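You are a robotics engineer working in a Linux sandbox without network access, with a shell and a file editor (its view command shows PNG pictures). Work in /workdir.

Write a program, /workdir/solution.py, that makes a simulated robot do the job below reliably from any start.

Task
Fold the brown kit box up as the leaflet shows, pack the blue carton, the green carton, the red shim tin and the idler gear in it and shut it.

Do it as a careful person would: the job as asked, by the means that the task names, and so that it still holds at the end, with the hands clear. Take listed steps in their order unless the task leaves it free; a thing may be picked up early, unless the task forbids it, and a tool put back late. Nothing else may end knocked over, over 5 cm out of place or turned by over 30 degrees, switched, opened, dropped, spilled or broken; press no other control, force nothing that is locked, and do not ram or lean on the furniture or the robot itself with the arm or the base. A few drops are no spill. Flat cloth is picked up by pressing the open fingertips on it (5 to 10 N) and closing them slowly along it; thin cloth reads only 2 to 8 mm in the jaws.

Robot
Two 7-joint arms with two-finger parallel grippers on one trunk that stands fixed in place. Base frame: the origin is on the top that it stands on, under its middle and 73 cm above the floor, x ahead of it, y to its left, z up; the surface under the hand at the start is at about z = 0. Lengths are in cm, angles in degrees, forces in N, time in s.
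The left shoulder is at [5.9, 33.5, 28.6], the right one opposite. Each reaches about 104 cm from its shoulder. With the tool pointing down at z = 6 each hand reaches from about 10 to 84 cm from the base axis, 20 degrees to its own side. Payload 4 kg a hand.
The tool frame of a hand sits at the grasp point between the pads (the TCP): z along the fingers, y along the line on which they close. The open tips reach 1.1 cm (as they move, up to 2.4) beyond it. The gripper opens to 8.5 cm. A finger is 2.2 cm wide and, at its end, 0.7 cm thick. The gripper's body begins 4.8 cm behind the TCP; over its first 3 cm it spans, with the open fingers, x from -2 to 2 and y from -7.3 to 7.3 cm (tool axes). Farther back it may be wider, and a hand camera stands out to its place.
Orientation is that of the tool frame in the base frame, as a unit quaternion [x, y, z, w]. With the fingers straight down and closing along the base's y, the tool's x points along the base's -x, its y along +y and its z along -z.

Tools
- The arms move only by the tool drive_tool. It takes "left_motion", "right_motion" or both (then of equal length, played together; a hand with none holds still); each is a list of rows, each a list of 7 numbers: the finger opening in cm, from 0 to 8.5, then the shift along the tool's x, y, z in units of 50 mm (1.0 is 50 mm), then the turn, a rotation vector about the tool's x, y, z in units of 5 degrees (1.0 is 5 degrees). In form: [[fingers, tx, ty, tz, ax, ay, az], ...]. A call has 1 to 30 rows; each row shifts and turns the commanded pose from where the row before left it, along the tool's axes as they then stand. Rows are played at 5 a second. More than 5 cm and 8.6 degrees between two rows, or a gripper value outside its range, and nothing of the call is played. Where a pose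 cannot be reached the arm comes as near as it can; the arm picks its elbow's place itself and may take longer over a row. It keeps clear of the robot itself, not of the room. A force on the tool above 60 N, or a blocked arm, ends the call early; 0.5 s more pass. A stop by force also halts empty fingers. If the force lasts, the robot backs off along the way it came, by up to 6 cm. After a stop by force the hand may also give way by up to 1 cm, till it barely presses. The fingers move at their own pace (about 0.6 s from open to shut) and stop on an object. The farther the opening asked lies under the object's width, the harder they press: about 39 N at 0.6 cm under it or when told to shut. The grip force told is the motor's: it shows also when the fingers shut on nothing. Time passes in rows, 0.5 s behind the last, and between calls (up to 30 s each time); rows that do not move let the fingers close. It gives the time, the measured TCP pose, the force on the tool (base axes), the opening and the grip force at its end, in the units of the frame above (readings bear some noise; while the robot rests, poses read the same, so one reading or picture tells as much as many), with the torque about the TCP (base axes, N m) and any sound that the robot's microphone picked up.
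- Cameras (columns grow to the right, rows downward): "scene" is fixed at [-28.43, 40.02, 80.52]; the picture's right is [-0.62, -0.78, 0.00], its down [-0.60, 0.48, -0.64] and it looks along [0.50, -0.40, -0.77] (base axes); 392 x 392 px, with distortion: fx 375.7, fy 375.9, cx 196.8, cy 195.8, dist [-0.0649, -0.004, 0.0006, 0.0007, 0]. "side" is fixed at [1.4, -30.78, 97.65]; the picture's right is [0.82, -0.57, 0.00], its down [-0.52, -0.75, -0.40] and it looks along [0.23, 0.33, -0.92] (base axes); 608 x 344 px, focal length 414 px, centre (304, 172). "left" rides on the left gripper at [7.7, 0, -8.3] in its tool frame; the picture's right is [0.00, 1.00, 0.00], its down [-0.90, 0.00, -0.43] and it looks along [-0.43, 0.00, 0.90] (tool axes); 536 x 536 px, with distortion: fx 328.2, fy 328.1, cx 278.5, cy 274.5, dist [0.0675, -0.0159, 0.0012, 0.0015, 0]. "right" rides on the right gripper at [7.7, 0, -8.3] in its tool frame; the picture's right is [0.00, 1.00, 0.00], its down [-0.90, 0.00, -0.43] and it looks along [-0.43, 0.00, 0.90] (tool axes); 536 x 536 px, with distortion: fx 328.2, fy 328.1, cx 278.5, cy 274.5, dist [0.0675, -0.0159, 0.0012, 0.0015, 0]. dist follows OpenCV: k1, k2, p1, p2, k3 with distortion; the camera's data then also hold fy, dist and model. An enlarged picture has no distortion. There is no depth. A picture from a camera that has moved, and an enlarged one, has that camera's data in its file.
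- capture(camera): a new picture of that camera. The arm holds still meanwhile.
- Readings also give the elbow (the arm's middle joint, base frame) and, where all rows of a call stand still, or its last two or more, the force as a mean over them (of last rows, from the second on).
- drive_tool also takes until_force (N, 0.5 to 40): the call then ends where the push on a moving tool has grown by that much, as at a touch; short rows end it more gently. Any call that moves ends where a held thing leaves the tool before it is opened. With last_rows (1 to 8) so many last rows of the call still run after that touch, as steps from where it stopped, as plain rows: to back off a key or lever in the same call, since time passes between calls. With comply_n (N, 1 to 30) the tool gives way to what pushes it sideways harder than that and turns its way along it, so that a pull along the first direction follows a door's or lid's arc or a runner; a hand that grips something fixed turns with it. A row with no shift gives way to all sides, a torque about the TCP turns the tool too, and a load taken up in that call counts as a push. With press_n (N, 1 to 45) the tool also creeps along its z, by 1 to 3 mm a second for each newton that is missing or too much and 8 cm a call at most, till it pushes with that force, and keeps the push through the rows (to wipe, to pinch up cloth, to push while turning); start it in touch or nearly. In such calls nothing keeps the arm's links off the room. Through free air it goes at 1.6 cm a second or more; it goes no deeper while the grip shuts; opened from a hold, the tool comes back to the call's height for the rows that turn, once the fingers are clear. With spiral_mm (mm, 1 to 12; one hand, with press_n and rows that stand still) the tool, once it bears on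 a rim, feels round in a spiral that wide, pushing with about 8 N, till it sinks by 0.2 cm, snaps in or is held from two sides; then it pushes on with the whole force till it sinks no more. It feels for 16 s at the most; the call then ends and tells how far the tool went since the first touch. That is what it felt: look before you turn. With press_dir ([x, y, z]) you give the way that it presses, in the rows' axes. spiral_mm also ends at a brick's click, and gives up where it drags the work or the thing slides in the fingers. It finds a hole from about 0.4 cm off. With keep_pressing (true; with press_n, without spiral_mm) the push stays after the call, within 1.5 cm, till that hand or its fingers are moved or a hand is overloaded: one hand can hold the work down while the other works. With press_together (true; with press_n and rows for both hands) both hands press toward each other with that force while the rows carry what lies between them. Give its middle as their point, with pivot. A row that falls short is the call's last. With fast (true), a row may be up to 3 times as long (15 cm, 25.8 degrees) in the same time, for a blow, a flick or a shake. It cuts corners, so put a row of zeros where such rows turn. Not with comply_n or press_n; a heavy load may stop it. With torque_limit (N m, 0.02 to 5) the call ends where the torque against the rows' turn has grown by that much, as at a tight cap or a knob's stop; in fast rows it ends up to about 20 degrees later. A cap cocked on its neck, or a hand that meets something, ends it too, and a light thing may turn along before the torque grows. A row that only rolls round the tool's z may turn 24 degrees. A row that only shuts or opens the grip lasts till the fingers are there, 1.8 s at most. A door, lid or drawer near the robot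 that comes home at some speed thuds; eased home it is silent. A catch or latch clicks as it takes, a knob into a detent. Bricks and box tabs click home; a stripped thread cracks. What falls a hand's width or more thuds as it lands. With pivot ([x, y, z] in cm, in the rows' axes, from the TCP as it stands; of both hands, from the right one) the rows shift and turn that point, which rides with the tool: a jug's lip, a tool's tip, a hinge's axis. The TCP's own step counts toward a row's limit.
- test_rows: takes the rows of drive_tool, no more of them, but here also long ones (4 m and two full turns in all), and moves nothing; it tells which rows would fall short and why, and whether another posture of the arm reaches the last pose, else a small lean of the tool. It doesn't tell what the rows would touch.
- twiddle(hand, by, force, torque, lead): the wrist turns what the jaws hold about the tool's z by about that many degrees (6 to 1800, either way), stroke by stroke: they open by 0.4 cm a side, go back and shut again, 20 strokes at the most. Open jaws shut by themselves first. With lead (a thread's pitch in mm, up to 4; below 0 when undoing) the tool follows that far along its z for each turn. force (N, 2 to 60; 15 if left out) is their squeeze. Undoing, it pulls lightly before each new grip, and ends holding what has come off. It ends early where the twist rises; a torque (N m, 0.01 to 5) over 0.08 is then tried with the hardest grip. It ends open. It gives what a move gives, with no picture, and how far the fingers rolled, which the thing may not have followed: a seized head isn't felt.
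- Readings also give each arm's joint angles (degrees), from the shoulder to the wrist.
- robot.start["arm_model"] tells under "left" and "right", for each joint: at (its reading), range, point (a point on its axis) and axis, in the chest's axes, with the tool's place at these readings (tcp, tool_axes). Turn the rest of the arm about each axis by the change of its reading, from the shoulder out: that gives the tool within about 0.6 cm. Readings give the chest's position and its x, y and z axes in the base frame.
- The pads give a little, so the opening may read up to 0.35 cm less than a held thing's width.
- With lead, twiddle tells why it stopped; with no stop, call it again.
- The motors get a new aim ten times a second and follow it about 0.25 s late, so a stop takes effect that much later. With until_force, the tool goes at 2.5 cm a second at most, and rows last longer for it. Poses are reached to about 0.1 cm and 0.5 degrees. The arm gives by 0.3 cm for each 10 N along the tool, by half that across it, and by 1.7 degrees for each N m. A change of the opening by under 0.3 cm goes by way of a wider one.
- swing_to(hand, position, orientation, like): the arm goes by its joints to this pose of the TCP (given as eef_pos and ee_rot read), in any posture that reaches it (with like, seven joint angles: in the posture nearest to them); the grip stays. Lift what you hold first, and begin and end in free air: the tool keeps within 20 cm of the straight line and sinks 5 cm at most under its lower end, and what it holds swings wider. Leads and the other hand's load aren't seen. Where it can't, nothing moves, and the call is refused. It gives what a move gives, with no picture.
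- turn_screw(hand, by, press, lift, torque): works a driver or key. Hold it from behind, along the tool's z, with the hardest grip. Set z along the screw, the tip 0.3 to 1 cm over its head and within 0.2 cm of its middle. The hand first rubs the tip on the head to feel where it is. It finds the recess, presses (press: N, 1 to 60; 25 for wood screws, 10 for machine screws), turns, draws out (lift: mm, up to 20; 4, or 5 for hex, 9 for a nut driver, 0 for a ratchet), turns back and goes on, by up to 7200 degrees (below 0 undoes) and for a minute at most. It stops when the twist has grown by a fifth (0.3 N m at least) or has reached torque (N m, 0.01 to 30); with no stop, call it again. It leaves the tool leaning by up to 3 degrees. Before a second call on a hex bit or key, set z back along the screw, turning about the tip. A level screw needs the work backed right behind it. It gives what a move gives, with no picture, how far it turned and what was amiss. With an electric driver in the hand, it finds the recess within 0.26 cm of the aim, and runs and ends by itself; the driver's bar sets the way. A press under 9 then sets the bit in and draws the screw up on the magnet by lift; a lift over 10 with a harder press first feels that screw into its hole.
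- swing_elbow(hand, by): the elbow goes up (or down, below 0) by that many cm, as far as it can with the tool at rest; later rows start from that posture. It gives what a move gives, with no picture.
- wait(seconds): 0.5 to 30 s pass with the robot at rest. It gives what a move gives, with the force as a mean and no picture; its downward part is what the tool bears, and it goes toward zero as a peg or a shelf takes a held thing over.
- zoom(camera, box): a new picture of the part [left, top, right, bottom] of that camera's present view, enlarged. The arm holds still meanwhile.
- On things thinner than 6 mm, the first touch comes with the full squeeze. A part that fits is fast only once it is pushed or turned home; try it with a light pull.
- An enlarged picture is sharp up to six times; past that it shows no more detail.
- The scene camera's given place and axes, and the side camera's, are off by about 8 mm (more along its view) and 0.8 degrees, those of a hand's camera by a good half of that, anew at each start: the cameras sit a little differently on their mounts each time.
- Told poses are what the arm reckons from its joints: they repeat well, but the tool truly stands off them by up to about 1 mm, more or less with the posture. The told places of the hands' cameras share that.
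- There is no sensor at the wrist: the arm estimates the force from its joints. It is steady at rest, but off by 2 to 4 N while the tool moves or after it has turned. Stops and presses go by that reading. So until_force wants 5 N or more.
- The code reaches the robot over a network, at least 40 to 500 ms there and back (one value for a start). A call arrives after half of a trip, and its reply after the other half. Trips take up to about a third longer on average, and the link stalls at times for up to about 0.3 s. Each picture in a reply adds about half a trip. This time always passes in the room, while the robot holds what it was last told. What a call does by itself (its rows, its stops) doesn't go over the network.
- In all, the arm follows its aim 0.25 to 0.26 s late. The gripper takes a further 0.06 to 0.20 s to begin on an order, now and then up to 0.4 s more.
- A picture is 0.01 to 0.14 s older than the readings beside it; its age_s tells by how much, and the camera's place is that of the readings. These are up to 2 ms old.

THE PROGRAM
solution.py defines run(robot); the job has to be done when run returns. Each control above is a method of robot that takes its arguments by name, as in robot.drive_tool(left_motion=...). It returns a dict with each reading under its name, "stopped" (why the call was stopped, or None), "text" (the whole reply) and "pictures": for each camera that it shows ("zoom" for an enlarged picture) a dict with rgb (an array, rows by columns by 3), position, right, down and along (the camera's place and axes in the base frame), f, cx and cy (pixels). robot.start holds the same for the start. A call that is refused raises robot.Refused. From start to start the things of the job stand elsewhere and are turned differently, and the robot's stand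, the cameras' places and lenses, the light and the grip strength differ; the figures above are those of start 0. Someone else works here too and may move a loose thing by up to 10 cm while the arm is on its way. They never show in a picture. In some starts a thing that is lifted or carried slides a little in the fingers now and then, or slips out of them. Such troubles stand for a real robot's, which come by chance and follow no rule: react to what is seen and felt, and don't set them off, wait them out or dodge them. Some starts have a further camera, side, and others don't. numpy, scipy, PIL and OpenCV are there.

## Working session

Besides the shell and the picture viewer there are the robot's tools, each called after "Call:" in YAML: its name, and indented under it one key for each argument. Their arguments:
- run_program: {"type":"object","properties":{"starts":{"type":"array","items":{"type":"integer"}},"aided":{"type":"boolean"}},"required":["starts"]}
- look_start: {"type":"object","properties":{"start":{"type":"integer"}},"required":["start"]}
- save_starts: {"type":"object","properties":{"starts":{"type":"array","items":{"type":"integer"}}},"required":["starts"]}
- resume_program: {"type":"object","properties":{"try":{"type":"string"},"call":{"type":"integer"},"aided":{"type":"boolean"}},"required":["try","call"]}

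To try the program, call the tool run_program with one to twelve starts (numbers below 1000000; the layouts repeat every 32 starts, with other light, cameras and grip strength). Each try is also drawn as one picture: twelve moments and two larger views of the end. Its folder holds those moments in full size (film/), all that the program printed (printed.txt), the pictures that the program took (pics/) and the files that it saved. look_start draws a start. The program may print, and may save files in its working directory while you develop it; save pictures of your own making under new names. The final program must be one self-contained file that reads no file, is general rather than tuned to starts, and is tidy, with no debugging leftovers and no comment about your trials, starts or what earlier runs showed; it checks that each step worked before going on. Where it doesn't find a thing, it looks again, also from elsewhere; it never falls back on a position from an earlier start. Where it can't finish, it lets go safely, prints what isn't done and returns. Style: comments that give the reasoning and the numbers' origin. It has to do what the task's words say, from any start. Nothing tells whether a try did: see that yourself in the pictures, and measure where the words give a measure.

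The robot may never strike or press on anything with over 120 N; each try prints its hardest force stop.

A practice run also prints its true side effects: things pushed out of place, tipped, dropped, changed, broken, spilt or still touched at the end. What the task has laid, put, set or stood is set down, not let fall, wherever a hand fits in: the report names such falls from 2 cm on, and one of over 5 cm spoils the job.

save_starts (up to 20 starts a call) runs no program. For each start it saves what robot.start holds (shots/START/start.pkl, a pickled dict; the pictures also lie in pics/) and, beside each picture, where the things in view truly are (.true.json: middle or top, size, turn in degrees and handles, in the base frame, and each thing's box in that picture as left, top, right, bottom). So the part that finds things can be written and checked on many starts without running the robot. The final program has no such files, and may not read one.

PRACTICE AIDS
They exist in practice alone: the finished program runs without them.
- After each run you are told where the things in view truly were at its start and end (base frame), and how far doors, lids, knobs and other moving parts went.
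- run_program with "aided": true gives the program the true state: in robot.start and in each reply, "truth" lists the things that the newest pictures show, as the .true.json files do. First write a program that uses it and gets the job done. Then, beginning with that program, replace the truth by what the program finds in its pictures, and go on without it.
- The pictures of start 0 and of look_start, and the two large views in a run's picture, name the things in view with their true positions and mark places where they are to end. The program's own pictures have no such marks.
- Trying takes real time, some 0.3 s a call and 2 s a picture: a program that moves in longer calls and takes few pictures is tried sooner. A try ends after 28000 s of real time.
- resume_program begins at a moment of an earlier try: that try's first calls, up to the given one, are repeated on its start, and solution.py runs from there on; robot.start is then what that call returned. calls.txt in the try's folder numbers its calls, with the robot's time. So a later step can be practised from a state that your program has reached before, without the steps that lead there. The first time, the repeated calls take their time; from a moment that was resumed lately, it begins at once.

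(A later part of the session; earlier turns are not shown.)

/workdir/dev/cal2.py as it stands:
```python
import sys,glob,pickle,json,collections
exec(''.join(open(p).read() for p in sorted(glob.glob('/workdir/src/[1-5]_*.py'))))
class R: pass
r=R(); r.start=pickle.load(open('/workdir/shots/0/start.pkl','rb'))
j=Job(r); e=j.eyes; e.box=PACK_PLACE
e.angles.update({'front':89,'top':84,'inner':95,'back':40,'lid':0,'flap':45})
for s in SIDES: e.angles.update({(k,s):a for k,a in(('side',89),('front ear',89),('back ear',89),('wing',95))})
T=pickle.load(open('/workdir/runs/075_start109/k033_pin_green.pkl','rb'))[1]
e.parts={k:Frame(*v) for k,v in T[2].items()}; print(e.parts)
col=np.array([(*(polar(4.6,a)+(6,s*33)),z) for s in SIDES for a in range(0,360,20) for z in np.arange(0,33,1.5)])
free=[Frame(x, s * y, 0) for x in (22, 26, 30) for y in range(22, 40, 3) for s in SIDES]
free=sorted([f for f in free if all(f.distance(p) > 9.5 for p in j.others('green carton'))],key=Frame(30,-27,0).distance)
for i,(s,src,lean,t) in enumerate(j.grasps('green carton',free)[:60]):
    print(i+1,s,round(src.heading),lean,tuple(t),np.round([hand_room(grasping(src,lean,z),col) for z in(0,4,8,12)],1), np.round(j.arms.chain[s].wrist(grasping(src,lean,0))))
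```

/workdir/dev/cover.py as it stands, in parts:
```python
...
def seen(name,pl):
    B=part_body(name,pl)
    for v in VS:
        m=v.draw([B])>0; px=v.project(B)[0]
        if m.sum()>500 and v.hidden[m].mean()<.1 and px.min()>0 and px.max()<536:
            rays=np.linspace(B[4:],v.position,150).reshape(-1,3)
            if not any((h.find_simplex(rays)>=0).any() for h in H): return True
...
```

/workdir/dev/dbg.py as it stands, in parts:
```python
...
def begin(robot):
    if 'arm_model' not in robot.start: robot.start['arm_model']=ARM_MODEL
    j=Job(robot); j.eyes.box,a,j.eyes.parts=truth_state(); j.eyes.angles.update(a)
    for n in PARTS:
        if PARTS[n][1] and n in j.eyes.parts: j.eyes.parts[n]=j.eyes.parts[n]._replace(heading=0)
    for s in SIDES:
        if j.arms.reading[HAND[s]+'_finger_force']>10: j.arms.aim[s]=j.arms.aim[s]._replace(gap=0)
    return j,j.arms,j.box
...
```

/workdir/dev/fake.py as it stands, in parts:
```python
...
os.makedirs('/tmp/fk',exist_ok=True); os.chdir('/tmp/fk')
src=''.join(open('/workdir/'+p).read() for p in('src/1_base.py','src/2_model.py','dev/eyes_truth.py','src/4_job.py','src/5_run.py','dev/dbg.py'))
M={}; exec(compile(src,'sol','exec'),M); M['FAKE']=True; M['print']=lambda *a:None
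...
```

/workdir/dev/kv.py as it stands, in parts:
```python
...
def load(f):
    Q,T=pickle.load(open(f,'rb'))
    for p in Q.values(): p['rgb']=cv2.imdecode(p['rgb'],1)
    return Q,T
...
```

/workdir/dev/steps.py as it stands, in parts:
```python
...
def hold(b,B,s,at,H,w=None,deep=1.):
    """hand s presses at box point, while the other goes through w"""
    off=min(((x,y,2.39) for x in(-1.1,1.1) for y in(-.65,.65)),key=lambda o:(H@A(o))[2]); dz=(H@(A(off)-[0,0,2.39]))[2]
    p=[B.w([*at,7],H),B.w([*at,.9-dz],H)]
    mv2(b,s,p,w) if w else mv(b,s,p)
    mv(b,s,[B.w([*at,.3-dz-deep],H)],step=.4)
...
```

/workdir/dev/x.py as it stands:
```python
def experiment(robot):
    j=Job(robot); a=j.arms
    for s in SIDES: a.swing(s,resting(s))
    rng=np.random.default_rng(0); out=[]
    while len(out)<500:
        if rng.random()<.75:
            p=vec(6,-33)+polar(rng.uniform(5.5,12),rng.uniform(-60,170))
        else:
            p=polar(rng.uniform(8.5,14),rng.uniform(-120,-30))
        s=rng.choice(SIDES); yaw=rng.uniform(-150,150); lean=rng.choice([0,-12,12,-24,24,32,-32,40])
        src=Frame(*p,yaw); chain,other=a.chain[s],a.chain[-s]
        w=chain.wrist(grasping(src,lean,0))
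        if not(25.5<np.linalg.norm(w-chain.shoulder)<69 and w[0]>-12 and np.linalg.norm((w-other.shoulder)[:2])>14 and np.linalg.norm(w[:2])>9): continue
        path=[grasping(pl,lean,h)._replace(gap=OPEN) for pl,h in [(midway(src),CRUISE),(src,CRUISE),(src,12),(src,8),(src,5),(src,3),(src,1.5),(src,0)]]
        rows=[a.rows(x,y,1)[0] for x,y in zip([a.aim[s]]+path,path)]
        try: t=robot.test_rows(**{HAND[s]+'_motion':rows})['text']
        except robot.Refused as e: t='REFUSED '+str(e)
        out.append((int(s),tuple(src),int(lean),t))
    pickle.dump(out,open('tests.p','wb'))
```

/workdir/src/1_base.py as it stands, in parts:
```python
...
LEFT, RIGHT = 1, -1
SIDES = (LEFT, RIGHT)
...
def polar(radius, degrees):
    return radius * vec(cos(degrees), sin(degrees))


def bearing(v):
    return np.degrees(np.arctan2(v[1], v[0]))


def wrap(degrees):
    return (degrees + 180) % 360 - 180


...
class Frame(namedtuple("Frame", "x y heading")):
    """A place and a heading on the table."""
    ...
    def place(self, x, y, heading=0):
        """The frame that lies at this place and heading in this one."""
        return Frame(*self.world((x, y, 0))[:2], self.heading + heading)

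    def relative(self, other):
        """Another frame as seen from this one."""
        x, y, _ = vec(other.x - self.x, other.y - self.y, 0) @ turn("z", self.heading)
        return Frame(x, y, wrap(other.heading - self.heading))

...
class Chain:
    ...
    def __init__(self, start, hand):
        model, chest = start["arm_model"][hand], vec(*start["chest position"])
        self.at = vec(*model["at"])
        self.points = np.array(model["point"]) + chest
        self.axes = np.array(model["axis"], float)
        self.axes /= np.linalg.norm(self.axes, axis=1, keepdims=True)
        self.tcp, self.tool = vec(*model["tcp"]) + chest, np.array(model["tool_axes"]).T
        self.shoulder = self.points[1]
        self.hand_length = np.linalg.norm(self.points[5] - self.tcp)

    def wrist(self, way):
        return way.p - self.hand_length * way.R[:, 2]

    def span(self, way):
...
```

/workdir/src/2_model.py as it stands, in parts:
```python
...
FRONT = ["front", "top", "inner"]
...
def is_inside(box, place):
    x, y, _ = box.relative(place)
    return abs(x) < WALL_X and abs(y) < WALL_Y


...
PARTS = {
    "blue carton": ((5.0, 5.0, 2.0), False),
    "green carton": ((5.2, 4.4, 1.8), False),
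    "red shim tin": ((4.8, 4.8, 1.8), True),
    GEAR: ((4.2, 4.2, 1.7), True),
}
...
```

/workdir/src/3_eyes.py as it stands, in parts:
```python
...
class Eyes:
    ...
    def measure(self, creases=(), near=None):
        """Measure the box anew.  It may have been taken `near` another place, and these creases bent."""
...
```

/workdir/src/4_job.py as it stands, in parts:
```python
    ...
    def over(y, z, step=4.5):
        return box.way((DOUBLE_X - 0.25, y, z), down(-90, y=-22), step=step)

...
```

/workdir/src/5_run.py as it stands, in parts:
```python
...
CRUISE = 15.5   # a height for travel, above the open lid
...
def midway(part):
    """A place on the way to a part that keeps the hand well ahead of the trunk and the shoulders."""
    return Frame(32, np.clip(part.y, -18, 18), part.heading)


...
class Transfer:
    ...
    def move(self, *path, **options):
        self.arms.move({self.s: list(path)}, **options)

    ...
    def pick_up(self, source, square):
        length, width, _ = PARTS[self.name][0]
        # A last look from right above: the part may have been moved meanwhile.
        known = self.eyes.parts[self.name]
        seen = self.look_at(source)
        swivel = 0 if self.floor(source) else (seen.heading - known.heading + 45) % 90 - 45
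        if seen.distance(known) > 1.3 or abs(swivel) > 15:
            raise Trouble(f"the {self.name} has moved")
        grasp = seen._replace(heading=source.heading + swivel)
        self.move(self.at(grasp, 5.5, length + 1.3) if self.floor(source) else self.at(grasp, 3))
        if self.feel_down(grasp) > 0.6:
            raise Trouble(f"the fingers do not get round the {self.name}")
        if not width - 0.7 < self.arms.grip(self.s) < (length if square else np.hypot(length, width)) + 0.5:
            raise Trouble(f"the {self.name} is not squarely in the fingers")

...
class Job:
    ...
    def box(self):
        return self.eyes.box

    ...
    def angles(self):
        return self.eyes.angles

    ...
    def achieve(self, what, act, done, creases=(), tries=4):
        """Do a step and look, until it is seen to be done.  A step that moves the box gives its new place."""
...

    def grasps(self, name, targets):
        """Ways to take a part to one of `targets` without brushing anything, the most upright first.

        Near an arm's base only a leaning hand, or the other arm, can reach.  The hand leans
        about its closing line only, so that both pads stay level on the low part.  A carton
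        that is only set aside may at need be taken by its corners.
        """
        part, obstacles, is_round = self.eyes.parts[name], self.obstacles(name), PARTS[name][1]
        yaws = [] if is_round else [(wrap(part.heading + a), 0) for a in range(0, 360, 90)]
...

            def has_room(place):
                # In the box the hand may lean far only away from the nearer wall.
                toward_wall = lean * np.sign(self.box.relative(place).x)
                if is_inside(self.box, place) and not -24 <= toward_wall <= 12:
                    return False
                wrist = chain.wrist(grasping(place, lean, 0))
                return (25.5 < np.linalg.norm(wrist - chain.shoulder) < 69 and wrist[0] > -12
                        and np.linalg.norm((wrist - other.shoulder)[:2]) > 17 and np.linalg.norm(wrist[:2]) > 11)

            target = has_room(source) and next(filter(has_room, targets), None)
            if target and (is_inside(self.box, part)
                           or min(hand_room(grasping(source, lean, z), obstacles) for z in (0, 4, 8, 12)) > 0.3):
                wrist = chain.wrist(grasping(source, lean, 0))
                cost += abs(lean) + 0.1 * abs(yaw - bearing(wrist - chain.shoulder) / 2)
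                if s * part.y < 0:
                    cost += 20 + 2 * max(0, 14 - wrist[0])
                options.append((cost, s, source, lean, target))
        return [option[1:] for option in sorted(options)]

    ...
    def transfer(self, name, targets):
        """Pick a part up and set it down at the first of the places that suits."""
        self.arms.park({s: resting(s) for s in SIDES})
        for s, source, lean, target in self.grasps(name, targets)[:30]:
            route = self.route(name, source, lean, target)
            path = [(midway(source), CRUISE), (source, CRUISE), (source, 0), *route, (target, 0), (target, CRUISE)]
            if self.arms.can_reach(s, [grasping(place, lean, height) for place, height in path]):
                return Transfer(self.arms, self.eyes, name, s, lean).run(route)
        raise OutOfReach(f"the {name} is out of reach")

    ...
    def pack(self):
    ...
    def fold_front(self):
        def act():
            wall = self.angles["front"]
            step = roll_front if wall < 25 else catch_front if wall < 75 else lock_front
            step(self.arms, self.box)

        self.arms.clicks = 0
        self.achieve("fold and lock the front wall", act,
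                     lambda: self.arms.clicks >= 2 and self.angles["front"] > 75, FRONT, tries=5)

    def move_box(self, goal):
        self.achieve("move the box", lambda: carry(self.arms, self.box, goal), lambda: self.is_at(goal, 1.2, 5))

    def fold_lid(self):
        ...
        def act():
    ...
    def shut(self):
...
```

```bash
cd /workdir && cat src/4_job.py
```

```text
# ---------------------------------------------------------------- folding

def hold_down(box, x, y, R, force):
    """Waypoints that press the shut fingers on the box's bottom (the arm gives 0.03 cm per N)."""
    corner = abs(R[2, 0]) * HALF_WIDTH + abs(R[2, 1]) * PAD
    touch = CARD + corner
    return [box.way((x, y, 8), R), box.way((x, y, touch + 0.6), R),
            box.way((x, y, touch - 0.15 - 0.032 * force), R, step=0.4)]


def pushing(panel, x, z, step=0.7):
    """Upright, shut fingers whose narrow side faces the panel frame's -X, its low corner at (x, z)."""
    return panel.way((x + HALF_WIDTH, 0, z), down(), step=step)


def stand_up(arms, s, panel, width, holding):
    """Stand a flat panel upright.  Its frame lies on its crease, with X toward its cut edge.

    Nothing fits under the card.  So the fingertip stands on the table and aims about 1 cm
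    into the edge, which presses with some 10 N, and friction takes the edge up.  Let go, the
    panel keeps a slope, and the second pass gets the tip well behind it.
    """
    def path(points, step):
        return [pushing(panel, *point, step) for point in points]

    outside = width + 0.7
    arms.move({s: path([(outside, 8), (outside, 0.7)], 4.5) + path([(outside, -0.1), (width - 1.2, -0.1)], 0.5),
               -s: holding}, wait=0.2)
    first = [polar(width - 1.1, a) for a in (5, 12, 20, 30, 40, 50, 62, 75)]
    second = [((width - 0.3) * cos(a) + CARD / 2, max(width * sin(a) - 1.2, 0.1)) for a in range(10, 91, 10)]
    arms.move({s: path(first, 1) + path([polar(width + 0.4, 50), (outside, 2), (outside, 0.1)], 2) + path(second, 1)})


def drag(arms, box, goal):
    """Slide the flat blank with the fingertips of both hands.

    A pressed panel rubs on the table at its corners.  The blank turns with the fingers only
    if they are about as far apart as these, so they press on small, outlying panels.
    """
    spots = [(x, s * y) for s in SIDES for x, y in
             ((14, 0), (14, 6), (9.2, 11.3), (3, 11.6), (-3, 11.6), (-9, 11.3), (-18.7, 10.4),
              (-25.6, 5), (-25.6, 0), (-15, 4), (4, 6), (-4, 6))]
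    # The arms give and the card creeps under the pads, so the hands go a tenth farther.
    tracks = [np.array([box.toward(goal, share).world((*spot, 0)) for share in np.linspace(0, 1.1, 7)])
              for spot in spots]
    tracks = [t for t in tracks if 9.5 < t[:, 0].min() and t[:, 0].max() < 33.5]
    pairs = [{LEFT: a, RIGHT: b} for a in tracks for b in tracks if a[:, 1].min() > 2 and b[:, 1].max() < -2]
    if not pairs:
        raise Trouble("the blank cannot be reached with both hands")
    pair = max(pairs, key=lambda p: np.linalg.norm(p[LEFT][0] - p[RIGHT][0]))
    for lean in (0, 8, 16, 24, 30):
        R = down(x=lean)
        if all(arms.chain[s].span(TABLE.way(p, R)) > 26.5 for s in SIDES for p in pair[s]):
            break
    arms.move({s: hold_down(TABLE, *pair[s][0, :2], R, 8) for s in SIDES})
    # A leaning finger that is pushed tip first would dig in, so the press is regulated.
    slides = {s: [arms.aim[s]._replace(p=arms.aim[s].p + p - track[0], step=1.5) for p in track]
              for s, track in pair.items()}
    arms.move(slides, wait=0.2, press_n=12, press_dir=(-R[2]).tolist())
    arms.move({s: [arms.above(s, 6)] for s in SIDES})
    arms.sync()
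    return goal


def raise_side(arms, box, s):
    """Stand up one side wall.

    It must rest above 80 degrees, or its front ear stands too high for the front wall to
    roll over.  That takes a bend of about 150, against the ears, which splay meanwhile.
    """
    x = 2   # ahead of the middle, where the wrists have room
    side = box.place(x, s * WALL_Y, s * 90)

    def behind(angle, step=0.7):
        return pushing(side, *(polar(3.3, angle) + polar(CARD / 2, angle - 90) + (0, CARD / 2)), step)

    stand_up(arms, s, side, WALL, hold_down(box, x, -s * 4, down(-s * 60, y=-s * 15), 25))
    arms.move({s: [behind(a) for a in np.linspace(100, 168, 7)]}, wait=3)
    arms.move({s: [behind(a, 2) for a in (135, 105, 75)] + [pushing(side, 2, 8, 4.5)],
               -s: [arms.aim[-s]] * 3 + [arms.above(-s, 8)]})


def fold_ear(arms, box, s, end):
    """Fold in the ear at the front (end +1) or the back (-1) of a side.

    Ears must rest square, or they stand on the wall that is to rise: that takes 160 degrees.
    """
    def behind(angle, z=1.5):
        return box.way((end * (EAR_X + 3.8 * cos(angle) + 2 * PAD * sin(angle)),
                        s * (WALL_Y + CARD / 2 - 3.8 * sin(angle) + HALF_WIDTH * cos(angle)), z), down(s * 90))

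    arms.move({s: [behind(-65, 8), behind(-65)],
               -s: hold_down(box, 2 * end, -s * 4, down(-s * 60, y=-s * 15), 25)})
    arms.move({s: [behind(a) for a in np.linspace(-35, 157, 9)]}, wait=1.6)
    away = [behind(100), behind(70, 2.5)]
    if end > 0:
        # That has pushed the still loose side outward, so nudge it square again.
        side = box.place(4, s * WALL_Y, s * 90)
        away += [behind(0, 3.3), behind(-40, 3.3), pushing(side, 2, 3.3, 4.5),
                 pushing(side, -0.5, 3.3), pushing(side, -0.5, 3.3), pushing(side, 1, 3.3)]
    arms.move({s: away})
    arms.move({hand: [arms.above(hand, 7)] for hand in SIDES})


def on_inner_wall(wall, hook):
    """(X, z) of a spot on the inner wall's back, for the front wall's angle and the hook's own."""
    top = (WALL_X, CARD / 2) + polar(TOP_X - WALL_X, wall)
    top += polar(INNER_X - TOP_X, wall + min(hook - 12, 90))
    return top + polar(3.2, wall + hook) + polar(CARD / 2, wall + hook - 90)


def roll_front(arms, box):
    """Raise the front wall, roll its inner wall over the ears and set the tabs in their slots."""
    def tip(point, edge, step=0.7):
        return box.way((point[0], 0, point[1]), down(), step=step, at=(edge * HALF_WIDTH, 0))

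    stand_up(arms, LEFT, box.place(TOP_X, 0), END_X - TOP_X,
             hold_down(box, -5, 0, down(-90, x=-14, y=-14), 38))
    # The top creases give first and make a hook, which, pushed from behind, takes the
    # wall up and passes over the ears.
    arms.move({LEFT: [tip(on_inner_wall(a, 91 - a / 8), -1) for a in (10, 30, 50, 70, 85, 90)]})
    # Rolling the hook down also draws the ears and the sides square.
    arms.move({LEFT: [tip(on_inner_wall(90, a), 1) for a in (88, 104, 120, 135)]
               + [tip((3.8, 1.5), 1, 0.4), tip((3.9, 0.8), 1, 0.4)]})
    # The tabs now scrape over the bottom.  They jam unless the push is low, slow and rising;
    # it takes about 22 N, so an aim 2 cm beyond the wall.  A rub downward clicks them home.
    arms.move({LEFT: [tip(point, 1, 0.08) for point in ((4.4, 0.8), (6.8, 1.5), (8.3, 1.7), (8.5, 1.7))]
               + [tip(point, 1, 0.2) for point in ((8, 1), (7, 0.8))]})
    arms.move({LEFT: [tip((4.5, 1.1), 1), tip((4.5, 8), 1, 4.5)], RIGHT: [arms.aim[RIGHT], arms.above(RIGHT, 8)]})


def press_front(arms, box):
    """The left hand keeps the front wall just closed, the right one presses its tabs home."""
    def over(y, z, step=4.5):
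        return box.way((DOUBLE_X - 0.25, y, z), down(-90, y=-22), step=step)

    arms.grip(LEFT, arms.gap(LEFT) + 0.05)
    # The wall's top is 4.65 high; aiming the tip's corner 1 cm lower presses with some 30 N.
    arms.move({RIGHT: [over(-12, 9), over(-5.5, 7), over(-5.5, 6), over(-5.5, 4.1, 0.3)]}, wait=0.6)
    arms.move({RIGHT: [over(-5.5, 7), over(-12, 10)]})
    arms.grip(LEFT, arms.gap(LEFT) + 2)
    arms.move({LEFT: [arms.above(LEFT, 8)]})


def catch_front(arms, box):
    """Close a rolled front wall that has sprung open, between the fingers of one hand.

    The outer finger sets the wall upright.  The hand leans outward at first, so that the
    inner finger passes over the inner wall's end.
    """
    y, face = 3, WALL_X + CARD / 2

    def outside(x, z, gap=8, step=1):
        return box.way((x, y, z), down(90, x=40), gap, step, at=(0, gap / 2))

    def astride(point, lean):
        gap = (face - 0.1 - point[0]) / cos(lean) + 3.5 * max(sin(-lean), 0)
        return box.way((point[0], y, point[1]), down(90, x=lean), gap, 0.5, at=(0, -gap / 2))

    arms.move({LEFT: [outside(14, 10, step=4.5), outside(13, 5, step=4.5), outside(11.3, 2, step=2)],
               RIGHT: hold_down(box, -5.2, -2, down(-90, x=-14, y=-10), 25)})
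    arms.move({LEFT: [outside(9, 2.5), outside(8, 3.2)] + [outside(face - 0.2, 3.4, gap) for gap in (8, 5, 5)]})
    arms.move({LEFT: [astride(on_inner_wall(90, hook), lean) for hook, lean in ((70, 35), (90, 19), (110, 0), (135, -3))]
               + [astride(point, -6) for point in ((3.9, 1.4), (4, 0.75), (4.4, 0.7))]})
    # Both walls stick to their pads.  Rocking outward thus lifts the tabs over the bottom
    # as the hand squeezes, and rocking back pushes them down into their slots.
    for leans in ([-6], [-4, -2, 0, 2], [0, -4, -8, -8, -4, 0]):
        arms.move({LEFT: [box.way((DOUBLE_X - 0.2 + 1.7 * sin(a), y, 0.8), down(90, x=a)) for a in leans]}, wait=1.6)
    arms.move({RIGHT: [arms.above(RIGHT, 9)]})
    press_front(arms, box)


def pinch_front(arms, box, s, y=0.0, z=1.3, lean=0.0, play=0.0):
    """Take the box by its three-ply front wall, which may stand up to `play` farther out."""
    def astride(height, room):
        return box.way((DOUBLE_X + room / 2, y, height), down(s * 90, y=lean), 3.4 + room)

    arms.move({s: [astride(9, play), astride(z, play), astride(z, play / 2), astride(z, 0)]})
    if not 2 * CARD < arms.grip(s) < 4 * CARD:
        raise Trouble("the front wall is not rolled over the ears")


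def lock_front(arms, box):
    """Squeeze a front wall that stands but has not clicked, which brings the tabs over their slots."""
    pinch_front(arms, box, LEFT, y=3)
    press_front(arms, box)


def carry(arms, box, goal):
    """Slide the box by its front wall, the fingertips above what may be packed."""
    pinch_front(arms, box, LEFT, z=2.9)
    arms.move({LEFT: [goal.way((DOUBLE_X, 0, 2.9), down(90), step=1)]})
    arms.grip(LEFT, 3)
    arms.move({LEFT: [arms.above(LEFT, 7)]})
    return goal


def lid_points(back, lid, flap):
    """(X, z) of the flap's crease and of its cut end, for the three creases' angles."""
    crease = (-WALL_X, CARD / 2) + polar(WALL, 180 - back) + polar(LID, 180 - back - lid)
    return crease, crease + polar(FLAP, 180 - back - lid - flap)


# The upright lid stands a little behind its crease, so that the back wall stays off the ears.
LID_X = -7.3
FLAP_Z = CARD / 2 + WALL + LID


def on_lid(box, s, z, gap, step=4.5):
    """Astride the upright lid from above, leaning aside to leave room for the other hand."""
    return box.way((LID_X, s * 4, z), down(s * 90, y=s * 22), gap, step)


def pinch_lid(arms, box, s):
    arms.move({s: [on_lid(box, s, FLAP_Z - 2, 2.5, 1.5)]})
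    if not CARD / 2 < arms.grip(s) < 2 * CARD:
        raise Trouble("the lid is not in the fingers")


def raise_lid(arms, box, angles):
    """Stand back wall and lid upright at LID_PLACE; the right hand ends holding the lid.

    The left hand tips the box nose down, so that the right one can fork the flap's end in
    mid air; the box is then set down again while that end goes on up.  The end sticks to
    the pad where it meets it, and the least push along the lid would buckle the crease
    between lid and back wall.  So the finger meets it low and then draws it upward.
    """
    nose = vec(WALL_X + CARD / 2, 0, 0)
    chord = lid_points(angles["back"], angles["lid"], angles["flap"])[1] - (-WALL_X, CARD / 2)
    slope, length = wrap(180 - bearing(chord)), np.linalg.norm(chord)
    # (tilt, lift, step ahead): 3 cm ahead let the flat lid rise past the trunk; then rising
    # and drawing back keeps the leaning hand off what stands in front.
    tipping = [(0, 0, 3), (10, 1.3, 3), (20, 3.3, 2), (30, 4, 0)] if slope < 25 else [(0, 0, 0)]

    def tipped(point, tilt, lift, ahead):
        return nose + turn("y", tilt) @ (vec(*point) - nose) + (ahead, 0, lift)

    def carrier(tip):
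        return LID_PLACE.way(tipped((DOUBLE_X, 0, 1.3), *tip), turn("y", tip[0]) @ down(90), step=2.5)

    def fork(tip, angle, offset, gap=8):
        x, z = (-WALL_X, CARD / 2) + polar(length, 180 - angle)
        return LID_PLACE.way(tipped((x, -4.5, z), *tip) + offset, down(-90, y=-15), gap, at=(0, gap / 2))

    pinch_front(arms, box, LEFT)
    top = vec(*tipping[-1])
    arms.move({LEFT: [carrier(tip) for tip in tipping], RIGHT: [fork(top, slope, (6, -12, 4))]})
    arms.move({RIGHT: [fork(top, slope, offset) for offset in ((-1.5, 0, 3), (-1.5, 0, -3), (-0.35, 0, -3))]})
    shares = np.linspace(0, 1, 26)
    arms.move({LEFT: [carrier((1 - u) * top) for u in shares],
               RIGHT: [fork((1 - u) * top, slope + u * (90 - slope), (0, 0, min(3 * u - 2, -1.3))) for u in shares]
               + [fork((0, 0, 0), 90, (-0.3, 0, -1.3), 2.5)]})
    pinch_lid(arms, LID_PLACE, RIGHT)
    arms.grip(LEFT, 3)
    arms.move({LEFT: [arms.above(LEFT, 8)]})


def fold_wing(arms, box, s):
    """Fold one wing of the lid, which the other hand holds upright.

    Wings only enter the box if they rest past square, so each is creased flat on the lid.
    A pinched lid swivels easily; hence the wing is twisted and squeezed, never just pushed.
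    """
    crease = vec(LID_X, s * WING_Y, 12.5)

    def pinching(angle, gap, r=2.2):
        Q = turn("z", -s * angle)
        return box.way(crease + Q @ (0, s * r, 0), Q @ down(s * 90, y=s * 14), gap)

    def astride(angle, gap, r=2.2, step=1):
        """One finger on the wing's back, the other behind the lid, the crease between them."""
        out, ahead = polar(r, angle) + polar(CARD / 2, angle - 90)
        R = turn("z", s * min(45, 90 - angle / 2)) @ down(s * 90, y=s * 6)
        return box.way(crease + (ahead, s * out, 0), R, gap, step, at=(-HALF_WIDTH, s * gap / 2))

    def beside(ahead, out, gap):
        return box.way(crease + (ahead, s * out, 0), down(s * 90, y=s * 6), gap)

    arms.move({s: [beside(8, 7, 4), pinching(0, 4, 6.5), pinching(0, 4)]})
    if arms.grip(s) > CARD / 2:
        arms.move({s: [pinching(a, 0) for a in range(8, 113, 8)]})
        arms.move({s: [pinching(104, 1.2), pinching(80, 1.2, 2.4), pinching(56, 1.2, 2.4),
                       pinching(50, 1.2, 6.5), pinching(0, 2, 6.5)]})
    else:
        arms.move({s: [pinching(0, 2, 6.5)]})
    for _ in range(3):
        arms.move({s: [astride(25, 3.8, 5.5, 2), astride(45, 3.8, step=2), astride(70, 3.8), astride(90, 3.8),
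                       astride(110, 3.1), astride(130, 2.4), astride(150, 1.6, 2.4)]})
        arms.move({s: [astride(168, 0.6, 2.6), astride(178, 0, 2.6)]}, wait=2)
        two_ply = 1.6 * CARD < arms.gap(s) < 3.4 * CARD
        arms.move({s: [beside(1.5, -0.4, 4.5), beside(1.8, 0.3, 5.5), beside(1.8, 5, 5.5)]})
        if two_ply:
            return
    raise Trouble("a wing would not fold")


def hand_over(arms, box):
    """Pass the upright lid from the right hand to the left."""
    arms.move({LEFT: [box.way((LID_X, 13, 19), down(90, y=14), 4), on_lid(box, LEFT, 19, 4, 3)]})
    pinch_lid(arms, box, LEFT)
    arms.grip(RIGHT, 3)
    arms.move({RIGHT: [on_lid(box, RIGHT, 19, 3), box.way((LID_X, -15, 19), down(-90, y=-14), 3)]})


def fold_flap(arms, box):
    """With the lid in the left hand: take the box to SHUT_PLACE, crease the flap, lay the lid back."""
    def pinching(angle, gap=0, r=1.3, back=90):
        x, z = lid_points(back, 0, 0)[0] + ((LID_X + WALL_X) * (back == 90), 0)
        Q = turn("y", angle + back - 90)
        return SHUT_PLACE.way(vec(x, 3, z) + Q @ (0, 0, r), Q @ down(90, y=0.6 * (back - 40)), gap)

    arms.move({RIGHT: [box.way((DOUBLE_X, -11, 12), down(-90, y=-15), 5)]})
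    pinch_front(arms, box, RIGHT, y=-4, lean=-15, play=2.6)  # the springy back wall has pushed the box ahead
    arms.move({LEFT: [on_lid(SHUT_PLACE, LEFT, FLAP_Z - 2, 0, 1)],
               RIGHT: [SHUT_PLACE.way((DOUBLE_X, -4, 1.3), down(-90, y=-15), step=1)]})
    arms.grip(LEFT, 1.5)
    arms.move({LEFT: [pinching(0, 1.5)._replace(step=1)]})
    if arms.grip(LEFT) < CARD / 2:
        raise Trouble("the flap is not in the fingers")
    # 96 degrees leave the flap at 45, and the back wall by now rests at 40.
    arms.move({LEFT: [pinching(a) for a in range(8, 97, 8)]}, wait=2)
    arms.move({LEFT: [pinching(70)] + [pinching(45, back=b) for b in (90, 80, 70, 60, 50, 42)]})
    arms.move({s: [arms.aim[s]._replace(gap=3)] for s in SIDES}, wait=0.2)
    arms.move({LEFT: [pinching(45, 3, 8, 42)], RIGHT: [arms.above(RIGHT, 8)]})


def shut_lid(arms, box, angles):
    """Swing the lid over, tuck its flap behind the front wall and press it down.

    The left hand's rear finger pushes the lid, 2.2 cm from the flap's crease, while its
    front finger bends the flap.  The right hand keeps the box from sliding: first in front,
    then, against the push on the flap, from behind.
    """
    rear, front, bent = 2.2, 1.7, 118

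    def fork(point, gap=8, lean=0, step=2):
        return box.way((point[0], 0, point[1]), down(90, x=lean), gap, step, at=(0, -gap / 2))

    def on_top(slope):
        return (-WALL_X, WALL + CARD / 2) + polar(LID - rear, slope) + polar(CARD / 2, slope + 90)

    def tucking(slope, flap):
        span = (rear, -CARD / 2) + polar(front, -flap) + polar(CARD / 2, 90 - flap)
        return fork(on_top(slope), np.linalg.norm(span), -slope - bearing(span), 0.7)

    def stop(x, y, z, lean_x, lean_y, step=4.5):
        return box.way((x, y, z), down(-90, x=lean_x, y=lean_y), step=step)

    slope, lid = lid_slope(angles), np.clip(angles["lid"], 0, 50)
    if slope > 90:
        swing = [lid_points(back, lid, 0)[0] - (CARD / 2, rear) for back in np.linspace(angles["back"], 90 - lid, 6)]
    else:
        swing = [lid_points(angles["back"], angles["lid"], 0)[0] - polar(rear, slope)]
    start = swing[0] + polar(2, min(slope, 90) + 90)
    swing += [on_top(a) for a in np.linspace(80 - 0.7 * lid, 42, 5) if a < slope]
    arms.move({LEFT: [fork((max(start[0], -8), 22), step=4.5), fork(start + (0, 9), step=4.5), fork(start, step=4.5)],
               RIGHT: [stop(9.5, -10, 10, 8, -30)]})
    if slope > 42:
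        arms.move({RIGHT: [stop(9, -4, 3, 8, -30), stop(7.9, -4, 3, 8, -30, 0.6)]})
        arms.move({LEFT: [fork(p) for p in swing]})
    arms.move({RIGHT: [stop(8.3, -11, 6, 8, -30), stop(5, -14, 5, 0, -15), stop(-12.5, -13, 3, 10, -8),
                       stop(-12.5, -2, 2.5, -2, -10), stop(-7.9, -2, 2.5, -4, -14, 0.8)]})
    # The fingers follow their orders up to 0.6 s late, so each stage waits for them.
    slope = np.clip(slope, 13, 27)
    arms.move({LEFT: [fork(on_top(slope + 6)), fork(on_top(slope), 8, 20 - slope), tucking(slope, 45)]}, wait=0.4)
    arms.move({LEFT: [tucking(min(slope, 30 - flap / 15), flap) for flap in np.linspace(45, bent, 6)]}, wait=0.8)
    if not arms.move({LEFT: [tucking(a, bent) for a in np.linspace(min(slope, 22), 12, 4)]}, until_force=14):
        raise Trouble("the flap met the front wall")
    # The front finger rises before it opens, so that it passes over the front wall.
    arms.move({LEFT: [fork(on_top(11.5), arms.aim[LEFT].gap, 22)]})
    arms.move({LEFT: [fork(on_top(11), 3.2, 5), fork(on_top(11), 5)]}, wait=0.4)
    arms.move({LEFT: [fork(on_top(a), 5, step=0.5) for a in (7, 3, 0, -1)]}, wait=0.4, until_force=16)
    arms.move({s: [arms.above(s, 8)] for s in SIDES})
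```

```bash
cd /workdir && for d in runs/075_* runs/071_*; do echo -n "$(basename $d): "; grep -oE "^#[0-9]+ t[0-9]+ [a-z_,]+|(top|inner)=[0-9]+" $d/log.txt | awk '/^#/{n=$3;next}{printf "%s:%s ", (n!=p? n:""), $0; p=n}' | sed 's/ :/ /g; s/_front//g; s/top=/t/g; s/inner=/i/g'; echo; done
```

```text
075_start100: roll:t56 i57 catch:t82 i96 
075_start102: roll:t56 i55 catch:t82 i97 
075_start103: roll:t56 i45 catch:t83 i96 
075_start104: roll:t56 i46 catch:t88 i91 fold_flap:t86 i93 
075_start106: roll:t56 i46 catch:t83 i96 
075_start108: roll:t56 i39 catch:t85 i94 
075_start109: roll:t56 i55 catch:t90 i89 fold_ear:t88 raise_lid:i92 fold_flap:t86 carry:i94 
075_start110: roll:t78 i101 lock:t81 i98 carry:t78 i100 
075_start112: roll:t56 i53 catch:t83 i96 
075_start113: roll:t56 i38 catch:t88 i92 fold_flap:t86 carry:i93 
075_start96: roll:t55 i55 catch:t88 i91 raise_lid:t86 i94 carry:t84 i95 
075_start99: roll:t70 i109 lock:i107 t92 i87 fold_ear:t91 raise_lid:i90 fold_flap:t88 carry:i92 t86 
071_start55: roll:t56 i57 catch:t87 i92 fold_flap:t85 i94 
071_start58: roll:t56 i43 catch:t89 i90 raise_lid:t87 i92 carry:t85 i94 
071_start59: roll:t77 i102 lock:t88 i91 raise_lid:t86 i93 carry:t83 i96 
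071_start61: roll:t56 i42 catch:t87 i92 carry:i94 t85 
071_start62: roll:t56 i40 catch:t87 i92 fold_flap:t85 i94 
071_start63: roll:t56 i40 catch:t86 i93 fold_flap:t85 i94 
071_start65: roll:t56 i50 catch:t88 i91 fold_flap:t86 i93 
071_start66: roll:t56 i43 catch:t89 i90 raise_lid:t87 i92 carry:t85 i94 
```

```bash
cd /workdir && grep -h "over(-5.5, 6)" runs/071_start55/solution.py runs/075_start100/solution.py; for d in runs/075_* runs/071_*; do echo -n "$(basename $d): "; grep -E "(catch|lock)_front" $d/v.txt | grep -E " r\[6\.[0-9],-[456]" | cut -d' ' -f3- | cut -c1-120 | tr '\n' '|'; echo; done; grep -E "_front" runs/075_start100/v.txt | cut -c1-170;  grep -E "_front" runs/075_start110/v.txt | cut -c1-170
```

```text
    arms.move({RIGHT: [over(-12, 9), over(-5.5, 7), over(-5.5, 6), over(-5.5, 4.1, 0.3)]}, wait=0.6)
    arms.move({RIGHT: [over(-12, 9), over(-5.5, 7), over(-5.5, 6), over(-5.5, 4.1, 0.3)]}, wait=0.6)
075_start100: r[6.4,-5.5,5]F[1,-3,23] [0,0.2,0.5] top=82 inner=97|
075_start102: r[6.5,-5.5,5]F[1,-1,26] [-0.3,0.3,0] top=82 inner=97 s+=89|
075_start103: r[6.4,-5.7,4.9]F[0,-1,31] [-0.4,0.3,-0.5] top=83 inner=97|
075_start104: r[6.5,-5.5,4.9]F[-4,2,28] [-0.1,0.1,0.3] top=88 inner=91|
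075_start106: r[6.5,-5.6,4.9]F[1,-3,24] [0,0.2,0.2] top=84 inner=97|
075_start108: r[6.5,-5.6,5]F[-2,-3,26] [-0.2,0.2,0.3] top=85 inner=95 fe+=90|
075_start109: r[6.4,-5.5,4.9]F[1,-0,26] [0,0.2,0.7] top=90 inner=89 s+=89 s-=89|
075_start110: r[6.4,-5.5,5]F[-2,-4,29] [-0,0,0] top=82 inner=99|
075_start112: r[6.4,-5.6,4.9]F[-1,0,24] [-0,-0,-0.1] top=84 inner=97|
075_start113: r[6.4,-5.6,5]F[-2,-3,24] [-0.3,0.1,0.7] top=88 inner=92|
075_start96: r[6.3,-5.5,4.9]F[-1,-2,33] [-0.1,0,0.2] top=88 inner=92 s-=89|
075_start99: r[6.3,-5.6,5]F[-2,-2,35] [0.3,-0,-0.3] |r[6.3,-5.6,4.7]F[-2,1,21] [0.2,0,-0.1] top=94 inner=87|
071_start55: r[6.1,-5.6,4.8]F[-3,-2,21] [0,0.1,-0] top=88 inner=92 s-=89|
071_start58: r[6.3,-5.5,4.8]F[0,0,20] [0.2,-0,0.7] top=90 inner=90|
071_start59: r[6.2,-5.5,4.7]F[-3,-1,20] [0.3,-0,-0] top=88 inner=91|
071_start61: r[6.4,-5.6,5]F[-1,-2,25] [0,-0,-0] top=87 inner=92|
071_start62: r[6.5,-5.5,5]F[2,-1,29] [-0.2,0.1,-0.2] top=88 inner=92|
071_start63: r[6.4,-5.6,5]F[-4,-6,23] [-0.2,0,0.6] top=86 inner=93|
071_start65: r[6.4,-5.6,5]F[-4,-4,31] [-0.2,0.1,0.8] top=88 inner=91|
071_start66: r[6.3,-5.6,4.9]F[1,-2,35] [-0.2,0.2,0.3] top=89 inner=90|
#56 roll_front l[17.1,0.1,0]F[11,3,-4] r[-5,0,0.5]F[0,-4,32] [0.1,0.1,0.2] 
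#57 roll_front l[12.7,0,3.7]F[-0,3,-4] [0,0.2,0.2] front=10 top=53 inner=27
#58 roll_front l[4.2,0,5.5]F[-3,4,-3] [0,0.2,0.2] front=91 top=56 inner=23 fe+=94 fe-=93
#59 roll_front l[2.4,0.2,0.7]F[-8,4,-2] [0,0.2,0.2] top=97 inner=42 s+=90 fe+=92 s-=91
#60 roll_front l[4,0.3,0.9]F[-19,4,-6] [0.4,0.3,-0.8] front=88 inner=62 fe+=90 fe-=90
#61 roll_front l[5.7,0.2,1.3]F[-30,2,-4] [1.1,0.3,-1.8] top=73 inner=99
#62 roll_front l[5.7,0.1,0.6]F[-9,3,-3] [1.1,0.3,-1.8] top=71 inner=103
#63 roll_front l[3.5,0.1,7.9]F[-6,3,-7] r[-5,-0.1,7.4]F[2,-0,-2] [1,0.3,-1.8] front=51 top=56 inner=57 s+=86 fe+=88 s-=86 fe-=88
#68 catch_front l[7.6,3.1,3.6]F[-5,0,-3]g8.04 r[-5.1,-2.1,0.4]F[2,-4,20] [0.1,0.1,-0.5] 
#69 catch_front l[4.9,3.2,4.6]F[-4,2,-2]g5.01 [0,0.2,0.5] front=88 fe+=91 fe-=90
#70 catch_front l[5.9,3.1,0.6]F[-3,2,-2]g2.77 [0,0.2,0.5] front=90 top=74 inner=86 s+=88 fe-=92
#71 catch_front l[6.6,3.2,0.9]F[1,5,2]g1.09 [0,0.2,0.5] top=69 inner=111 s-=88 fe-=90
#72 catch_front l[6.6,3.1,0.7]F[-6,4,-4]g0.95 [0,0.2,0.5] 
#73 catch_front l[6.6,3.1,0.6]F[-3,3,-3]g0.92 [0,0.2,0.5] top=72 inner=108
#74 catch_front r[-5.2,-2,8.8]F[4,-0,-3] [0,0.2,0.5] 
#75 catch_front l[6.5,3.1,0.6]F[-5,2,-4]g1.04 [0,0.2,-0.5] inner=105
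#76 catch_front r[6.4,-5.5,5]F[1,-3,23] [0,0.2,0.5] top=82 inner=97
#77 catch_front r[6.4,-12,10.1]F[3,-1,-2] [0,0.2,0.5] 
#78 catch_front l[6.5,3.1,0.6]F[-5,1,-4]g3.05 [0,0.2,-0.5] 
#79 catch_front l[6.5,3.1,8.6]F[-5,2,-3]g3.05 [0,0.2,-0.5] 
#69 roll_front l[17.1,0.1,0]F[10,-3,2] r[-4.9,0,0.5]F[-1,-5,35] [0.1,0.1,0.2] 
#70 roll_front l[12.9,0.1,3.9]F[1,-3,4] [-0,0.2,0.2] front=7 top=30 inner=53
#71 roll_front l[4.5,-0,5.6]F[-1,-3,5] [-0,0.2,0.2] front=91 top=32 inner=49 fe+=90 fe-=90
#72 roll_front l[2.6,0.1,0.9]F[-7,-3,5] [-0,0.2,0.2] front=87 top=88 inner=56 s+=89 s-=89
#73 roll_front l[4.2,0.2,1]F[-15,-4,-1] [0.2,0.3,0.2] top=84 inner=79
#74 roll_front l[5.8,0.2,1.4]F[-27,-4,3] [0.8,0.4,-0.8] front=90 top=71 inner=109
#75 roll_front l[5.7,0.1,0.7]F[-6,-3,4] [0.8,0.4,-0.8] top=78 inner=101
#76 roll_front l[3.3,0,7.9]F[-4,-3,1] r[-5,-0,7.3]F[-1,-1,1] [0.2,0.1,-0.8] 
#81 lock_front l[6.5,3.1,1.1]F[-3,-2,2]g3.41 [0.1,0,0] 
#82 lock_front l[6.5,3.1,1.1]F[-3,-2,2]g0.92 [-0,0,0] 
#83 lock_front l[6.5,3.1,1.1]F[-3,-2,2]g0.97 [-0,0,0] 
#84 lock_front r[6.4,-5.5,5]F[-2,-4,29] [-0,0,0] top=82 inner=99
#85 lock_front r[6.5,-12,10]F[-2,-1,1] [-0,0,0] 
#86 lock_front l[6.5,3.1,1]F[-3,-2,2]g2.93 [-0,0,0] 
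#87 lock_front l[6.6,3.1,9.1]F[-3,-2,1]g2.93 [-0,0,0] 
```

```bash
cd /workdir && for d in runs/0[5-7]*; do [ -f $d/log.txt ] || continue; if grep -q "roll_front" $d/log.txt && ! grep -qE "catch_front|lock_front" $d/log.txt; then echo -n "$(basename $d): "; grep -oE "^#[0-9]+ t[0-9]+ [a-z_,]+|(top|inner)=[0-9]+" $d/log.txt | awk '/^#/{n=$3;next}{printf "%s:%s ", (n!=p? n:""), $0; p=n}' | sed 's/ :/ /g; s/_front//g; s/top=/t/g; s/inner=/i/g'; echo; fi; done; grep -l roll_front runs/0[5-7]*/log.txt | wc -l
```

```text
053_start32: roll:t56 i45 t44 i38 i36 
053_start43: roll:t56 i58 t50 t45 i49 
053_start49: roll:t80 i99 carry:t82 i97 
053_start57: roll:t81 i98 
053_start60: roll:t56 i48 t47 i42 t50 i44 
057_start64: roll:t81 i98 fold_flap:t82 carry:i96 
057_start67: roll:t80 i98 fold_flap:t82 i97 shut_lid:t84 
061_start33: roll:t81 i98 
063_start42: roll:t81 i98 raise_lid:t83 fold_flap:i96 
063_start46: roll:t81 i98 fold_flap:i96 carry:t83 shut_lid:t95 i84 
56
```

```bash
cd /workdir && cp -r src src_bak_0530 && python3 - <<'EOF'
import re
def sub(p,a,b):
    t=open(p).read(); assert t.count(a)==1,(p,a,t.count(a)); open(p,'w').write(t.replace(a,b))
sub('src/1_base.py','''        self.hand_length = np.linalg.norm(self.points[5] - self.tcp)
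''','''        self.hand_length = np.linalg.norm(self.points[5] - self.tcp)
        # Points 0.5 cm off the arm's base, a column of radius 4.6 that ends just above the shoulder.
        self.base = np.array([(*(self.points[0, :2] + polar(5.1, a)), z)
                              for a in range(0, 360, 20) for z in np.arange(0, self.shoulder[2] + 4, 1.5)])
''')
t=open('src/5_run.py').read()
a=t.index('    def grasps(self'); b=t.index('            def has_room(place):')
t=t[:a]+'''    def holds(self, name, exact):
        """(cost, place) for the fingers on a part.  Unless it must be set down exactly, they may sit off its middle."""
        part, is_round = self.eyes.parts[name], PARTS[name][1]
        if is_inside(self.box, part):
            return [(0, part._replace(heading=self.box.heading))]
        any_way = [part._replace(heading=yaw) for yaw in range(-150, 151, 10)]
        square = any_way if is_round else [part._replace(heading=wrap(part.heading + a)) for a in range(0, 360, 90)]
        holds = [(0, hold) for hold in square]
        if not exact:
            holds += [(50, hold.place(x, 0)) for hold in square for x in (-1, 1)]  # the middle stays on the pads
            holds += [(100, hold) for hold in any_way if not is_round]             # by two corners
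        return holds

    def grasps(self, name, targets):
        """Ways to take a part to one of `targets` without brushing anything, the most upright first.

        Near an arm's base only a leaning hand, or the other arm, can reach.  The hand leans
        about its closing line only, so that both pads stay level on the low part.
        """
        holds = self.holds(name, exact=any(is_inside(self.box, target) for target in targets))
        obstacles = np.concatenate([self.obstacles(name)] + [self.arms.chain[s].base for s in SIDES])
        options = []
        for s, (cost, source), lean in itertools.product(SIDES, holds, (0, -12, 12, -24, 24, 32)):
            chain, other = self.arms.chain[s], self.arms.chain[-s]

'''+t[b:]
open('src/5_run.py','w').write(t)
sub('src/5_run.py','''            if target and (is_inside(self.box, part)
''','''            if target and (is_inside(self.box, source)
''')
sub('src/5_run.py','abs(yaw - bearing(wrist - chain.shoulder) / 2)','abs(source.heading - bearing(wrist - chain.shoulder) / 2)')
sub('src/5_run.py','if s * part.y < 0:','if s * source.y < 0:')
sub('src/5_run.py','''        grasp = seen._replace(heading=source.heading + swivel)
''','''        grasp = seen._replace(heading=known.heading + swivel).place(*known.relative(source))
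''')
sub('src/5_run.py','''            path = [(midway(source), CRUISE), (source, CRUISE), (source, 0), *route, (target, 0), (target, CRUISE)]
''','''            descent = [(source, height) for height in (CRUISE, 10, 5, 2.5, 0)]
            path = [(midway(source), CRUISE), *descent, *route, (target, 0), (target, CRUISE)]
''')
sub('src/4_job.py','''    # The wall's top is 4.65 high; aiming the tip's corner 1 cm lower presses with some 30 N.
    arms.move({RIGHT: [over(-12, 9), over(-5.5, 7), over(-5.5, 6), over(-5.5, 4.1, 0.3)]}, wait=0.6)''',
'''    # The wall's top is 4.65 high; aiming the tip's corner 1 cm lower presses with some 30 N.
    arms.move({RIGHT: [over(-12, 9), over(-5.5, 7), over(-5.5, 6), over(-5.5, 3.9, 0.3)]}, wait=0.6)''')
sub('src/5_run.py','''        def act():
            wall = self.angles["front"]
            step = roll_front if wall < 25 else catch_front if wall < 75 else lock_front
            step(self.arms, self.box)

        self.arms.clicks = 0
        self.achieve("fold and lock the front wall", act,
                     lambda: self.arms.clicks >= 2 and self.angles["front"] > 75, FRONT, tries=5)
''','''        def act():
            wall = self.angles["front"]
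            steps.append(roll_front if wall < 25 else catch_front if wall < 75 else lock_front)
            steps[-1](self.arms, self.box)

        def is_locked():
            """Both tabs have clicked and were pressed home, which rolling alone does not do."""
            return self.arms.clicks >= 2 and self.angles["front"] > 75 and steps[-1] is not roll_front

        steps, self.arms.clicks = [], 0
        self.achieve("fold and lock the front wall", act, is_locked, FRONT, tries=6)
''')
EOF
grep -n "gap=8\|OPEN" src/5_run.py | head; sed -n '/def pick_up/,/def take_along/p' src/5_run.py; ./mk; python3 dev/cal2.py | head -20
```

```text
5:    return TABLE.way((46, s * 42, 20), down(), OPEN)
86:        self.arms.grip(self.s, min(self.arms.gap(self.s) + 1.1, OPEN))
95:            self.eyes.pinpoint(self.s, {self.name: place}, [self.at(place, height, OPEN) for height in (5, CRUISE)])
166:                    arms.grip(s, min(arms.gap(s) + 2, OPEN))
321:        self.arms.park({LEFT: self.box.way((0, 0, CRUISE), down(), OPEN), RIGHT: resting(RIGHT)})
    def pick_up(self, source, square):
        length, width, _ = PARTS[self.name][0]
        # A last look from right above: the part may have been moved meanwhile.
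        known = self.eyes.parts[self.name]
        seen = self.look_at(source)
        swivel = 0 if self.floor(source) else (seen.heading - known.heading + 45) % 90 - 45
        if seen.distance(known) > 1.3 or abs(swivel) > 15:
            raise Trouble(f"the {self.name} has moved")
        grasp = seen._replace(heading=known.heading + swivel).place(*known.relative(source))
        self.move(self.at(grasp, 5.5, length + 1.3) if self.floor(source) else self.at(grasp, 3))
        if self.feel_down(grasp) > 0.6:
            raise Trouble(f"the fingers do not get round the {self.name}")
        if not width - 0.7 < self.arms.grip(self.s) < (length if square else np.hypot(length, width)) + 0.5:
            raise Trouble(f"the {self.name} is not squarely in the fingers")

    def take_along(self, route):
{'blue carton': Frame(x=28.7, y=-22.1, heading=-47.0), 'green carton': Frame(x=8.1, y=-27.1, heading=159.0), 'red shim tin': Frame(x=31.6, y=29.0, heading=-112.0), 'idler gear': Frame(x=23.5, y=24.6, heading=50.0)}
1 1 69 24 (22, 34, 0) [1.2 1.3 1.3 1.2] [ 13. -14.  31.]
```

```bash
cd /workdir && python3 - <<'EOF'
def sub(p,a,b):
    t=open(p).read(); assert t.count(a)==1,(p,a,t.count(a)); open(p,'w').write(t.replace(a,b))
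sub('src/5_run.py','''            holds += [(50, hold.place(x, 0)) for hold in square for x in (-1, 1)]  # the middle stays on the pads
            holds += [(100, hold) for hold in any_way if not is_round]             # by two corners
''','''            # A carton by two corners; any part so far off that its middle just stays between the pads.
            holds += [(100, hold) for hold in any_way if not is_round]
            holds += [(cost + 50, hold.place(x, 0)) for cost, hold in holds for x in (-1, 1)]
''')
sub('src/5_run.py','''        """(cost, place) for the fingers on a part.  Unless it must be set down exactly, they may sit off its middle."""''',
'''        """(cost, place) for the fingers on a part; there are more if it need not be set down exactly."""''')
import pickle
m=pickle.load(open('runs/075_start109/mount.p','rb'))
open('dev/x.py','w').write('''def experiment(robot):
    j,a,b=begin(robot); e=j.eyes
    e.angles.update({'back':40,'lid':0,'flap':45,('wing',1):95,('wing',-1):95})
    e.parts.setdefault('green carton',Frame(8.1,-27.1,159)); e.parts.setdefault('blue carton',Frame(28.7,-22.1,-47))
    for s,m in MOUNT.items(): e.cameras[s].mount[:]=m
    e.measure()
    j.pack(); j.shut()
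MOUNT = %r
'''%{k:v.tolist() for k,v in m.items()})
EOF
./mk dev/x.py; python3 dev/cal2.py | head -20
```

```text
{'blue carton': Frame(x=28.7, y=-22.1, heading=-47.0), 'green carton': Frame(x=8.1, y=-27.1, heading=159.0), 'red shim tin': Frame(x=31.6, y=29.0, heading=-112.0), 'idler gear': Frame(x=23.5, y=24.6, heading=50.0)}
1 1 69 24 (22, 34, 0) [1.2 1.3 1.3 1.2] [ 13. -14.  31.]
2 1 50 24 (22, 34, 0) [0.8 0.9 1.  0.8] [ 17. -16.  31.]
3 1 60 24 (22, 34, 0) [1.  1.1 1.2 1. ] [ 15. -15.  31.]
4 1 70 24 (22, 34, 0) [1.2 1.3 1.3 1.2] [ 13. -14.  31.]
5 1 40 32 (22, 34, 0) [0.9 1.  0.9 0.9] [ 22. -15.  29.]
6 1 50 32 (22, 34, 0) [1.4 1.5 1.4 1.4] [ 20. -13.  29.]
7 1 80 24 (22, 34, 0) [1.  1.1 1.2 1. ] [ 11. -13.  31.]
8 1 90 24 (22, 34, 0) [0.8 1.  1.  0.8] [  8. -13.  31.]
```

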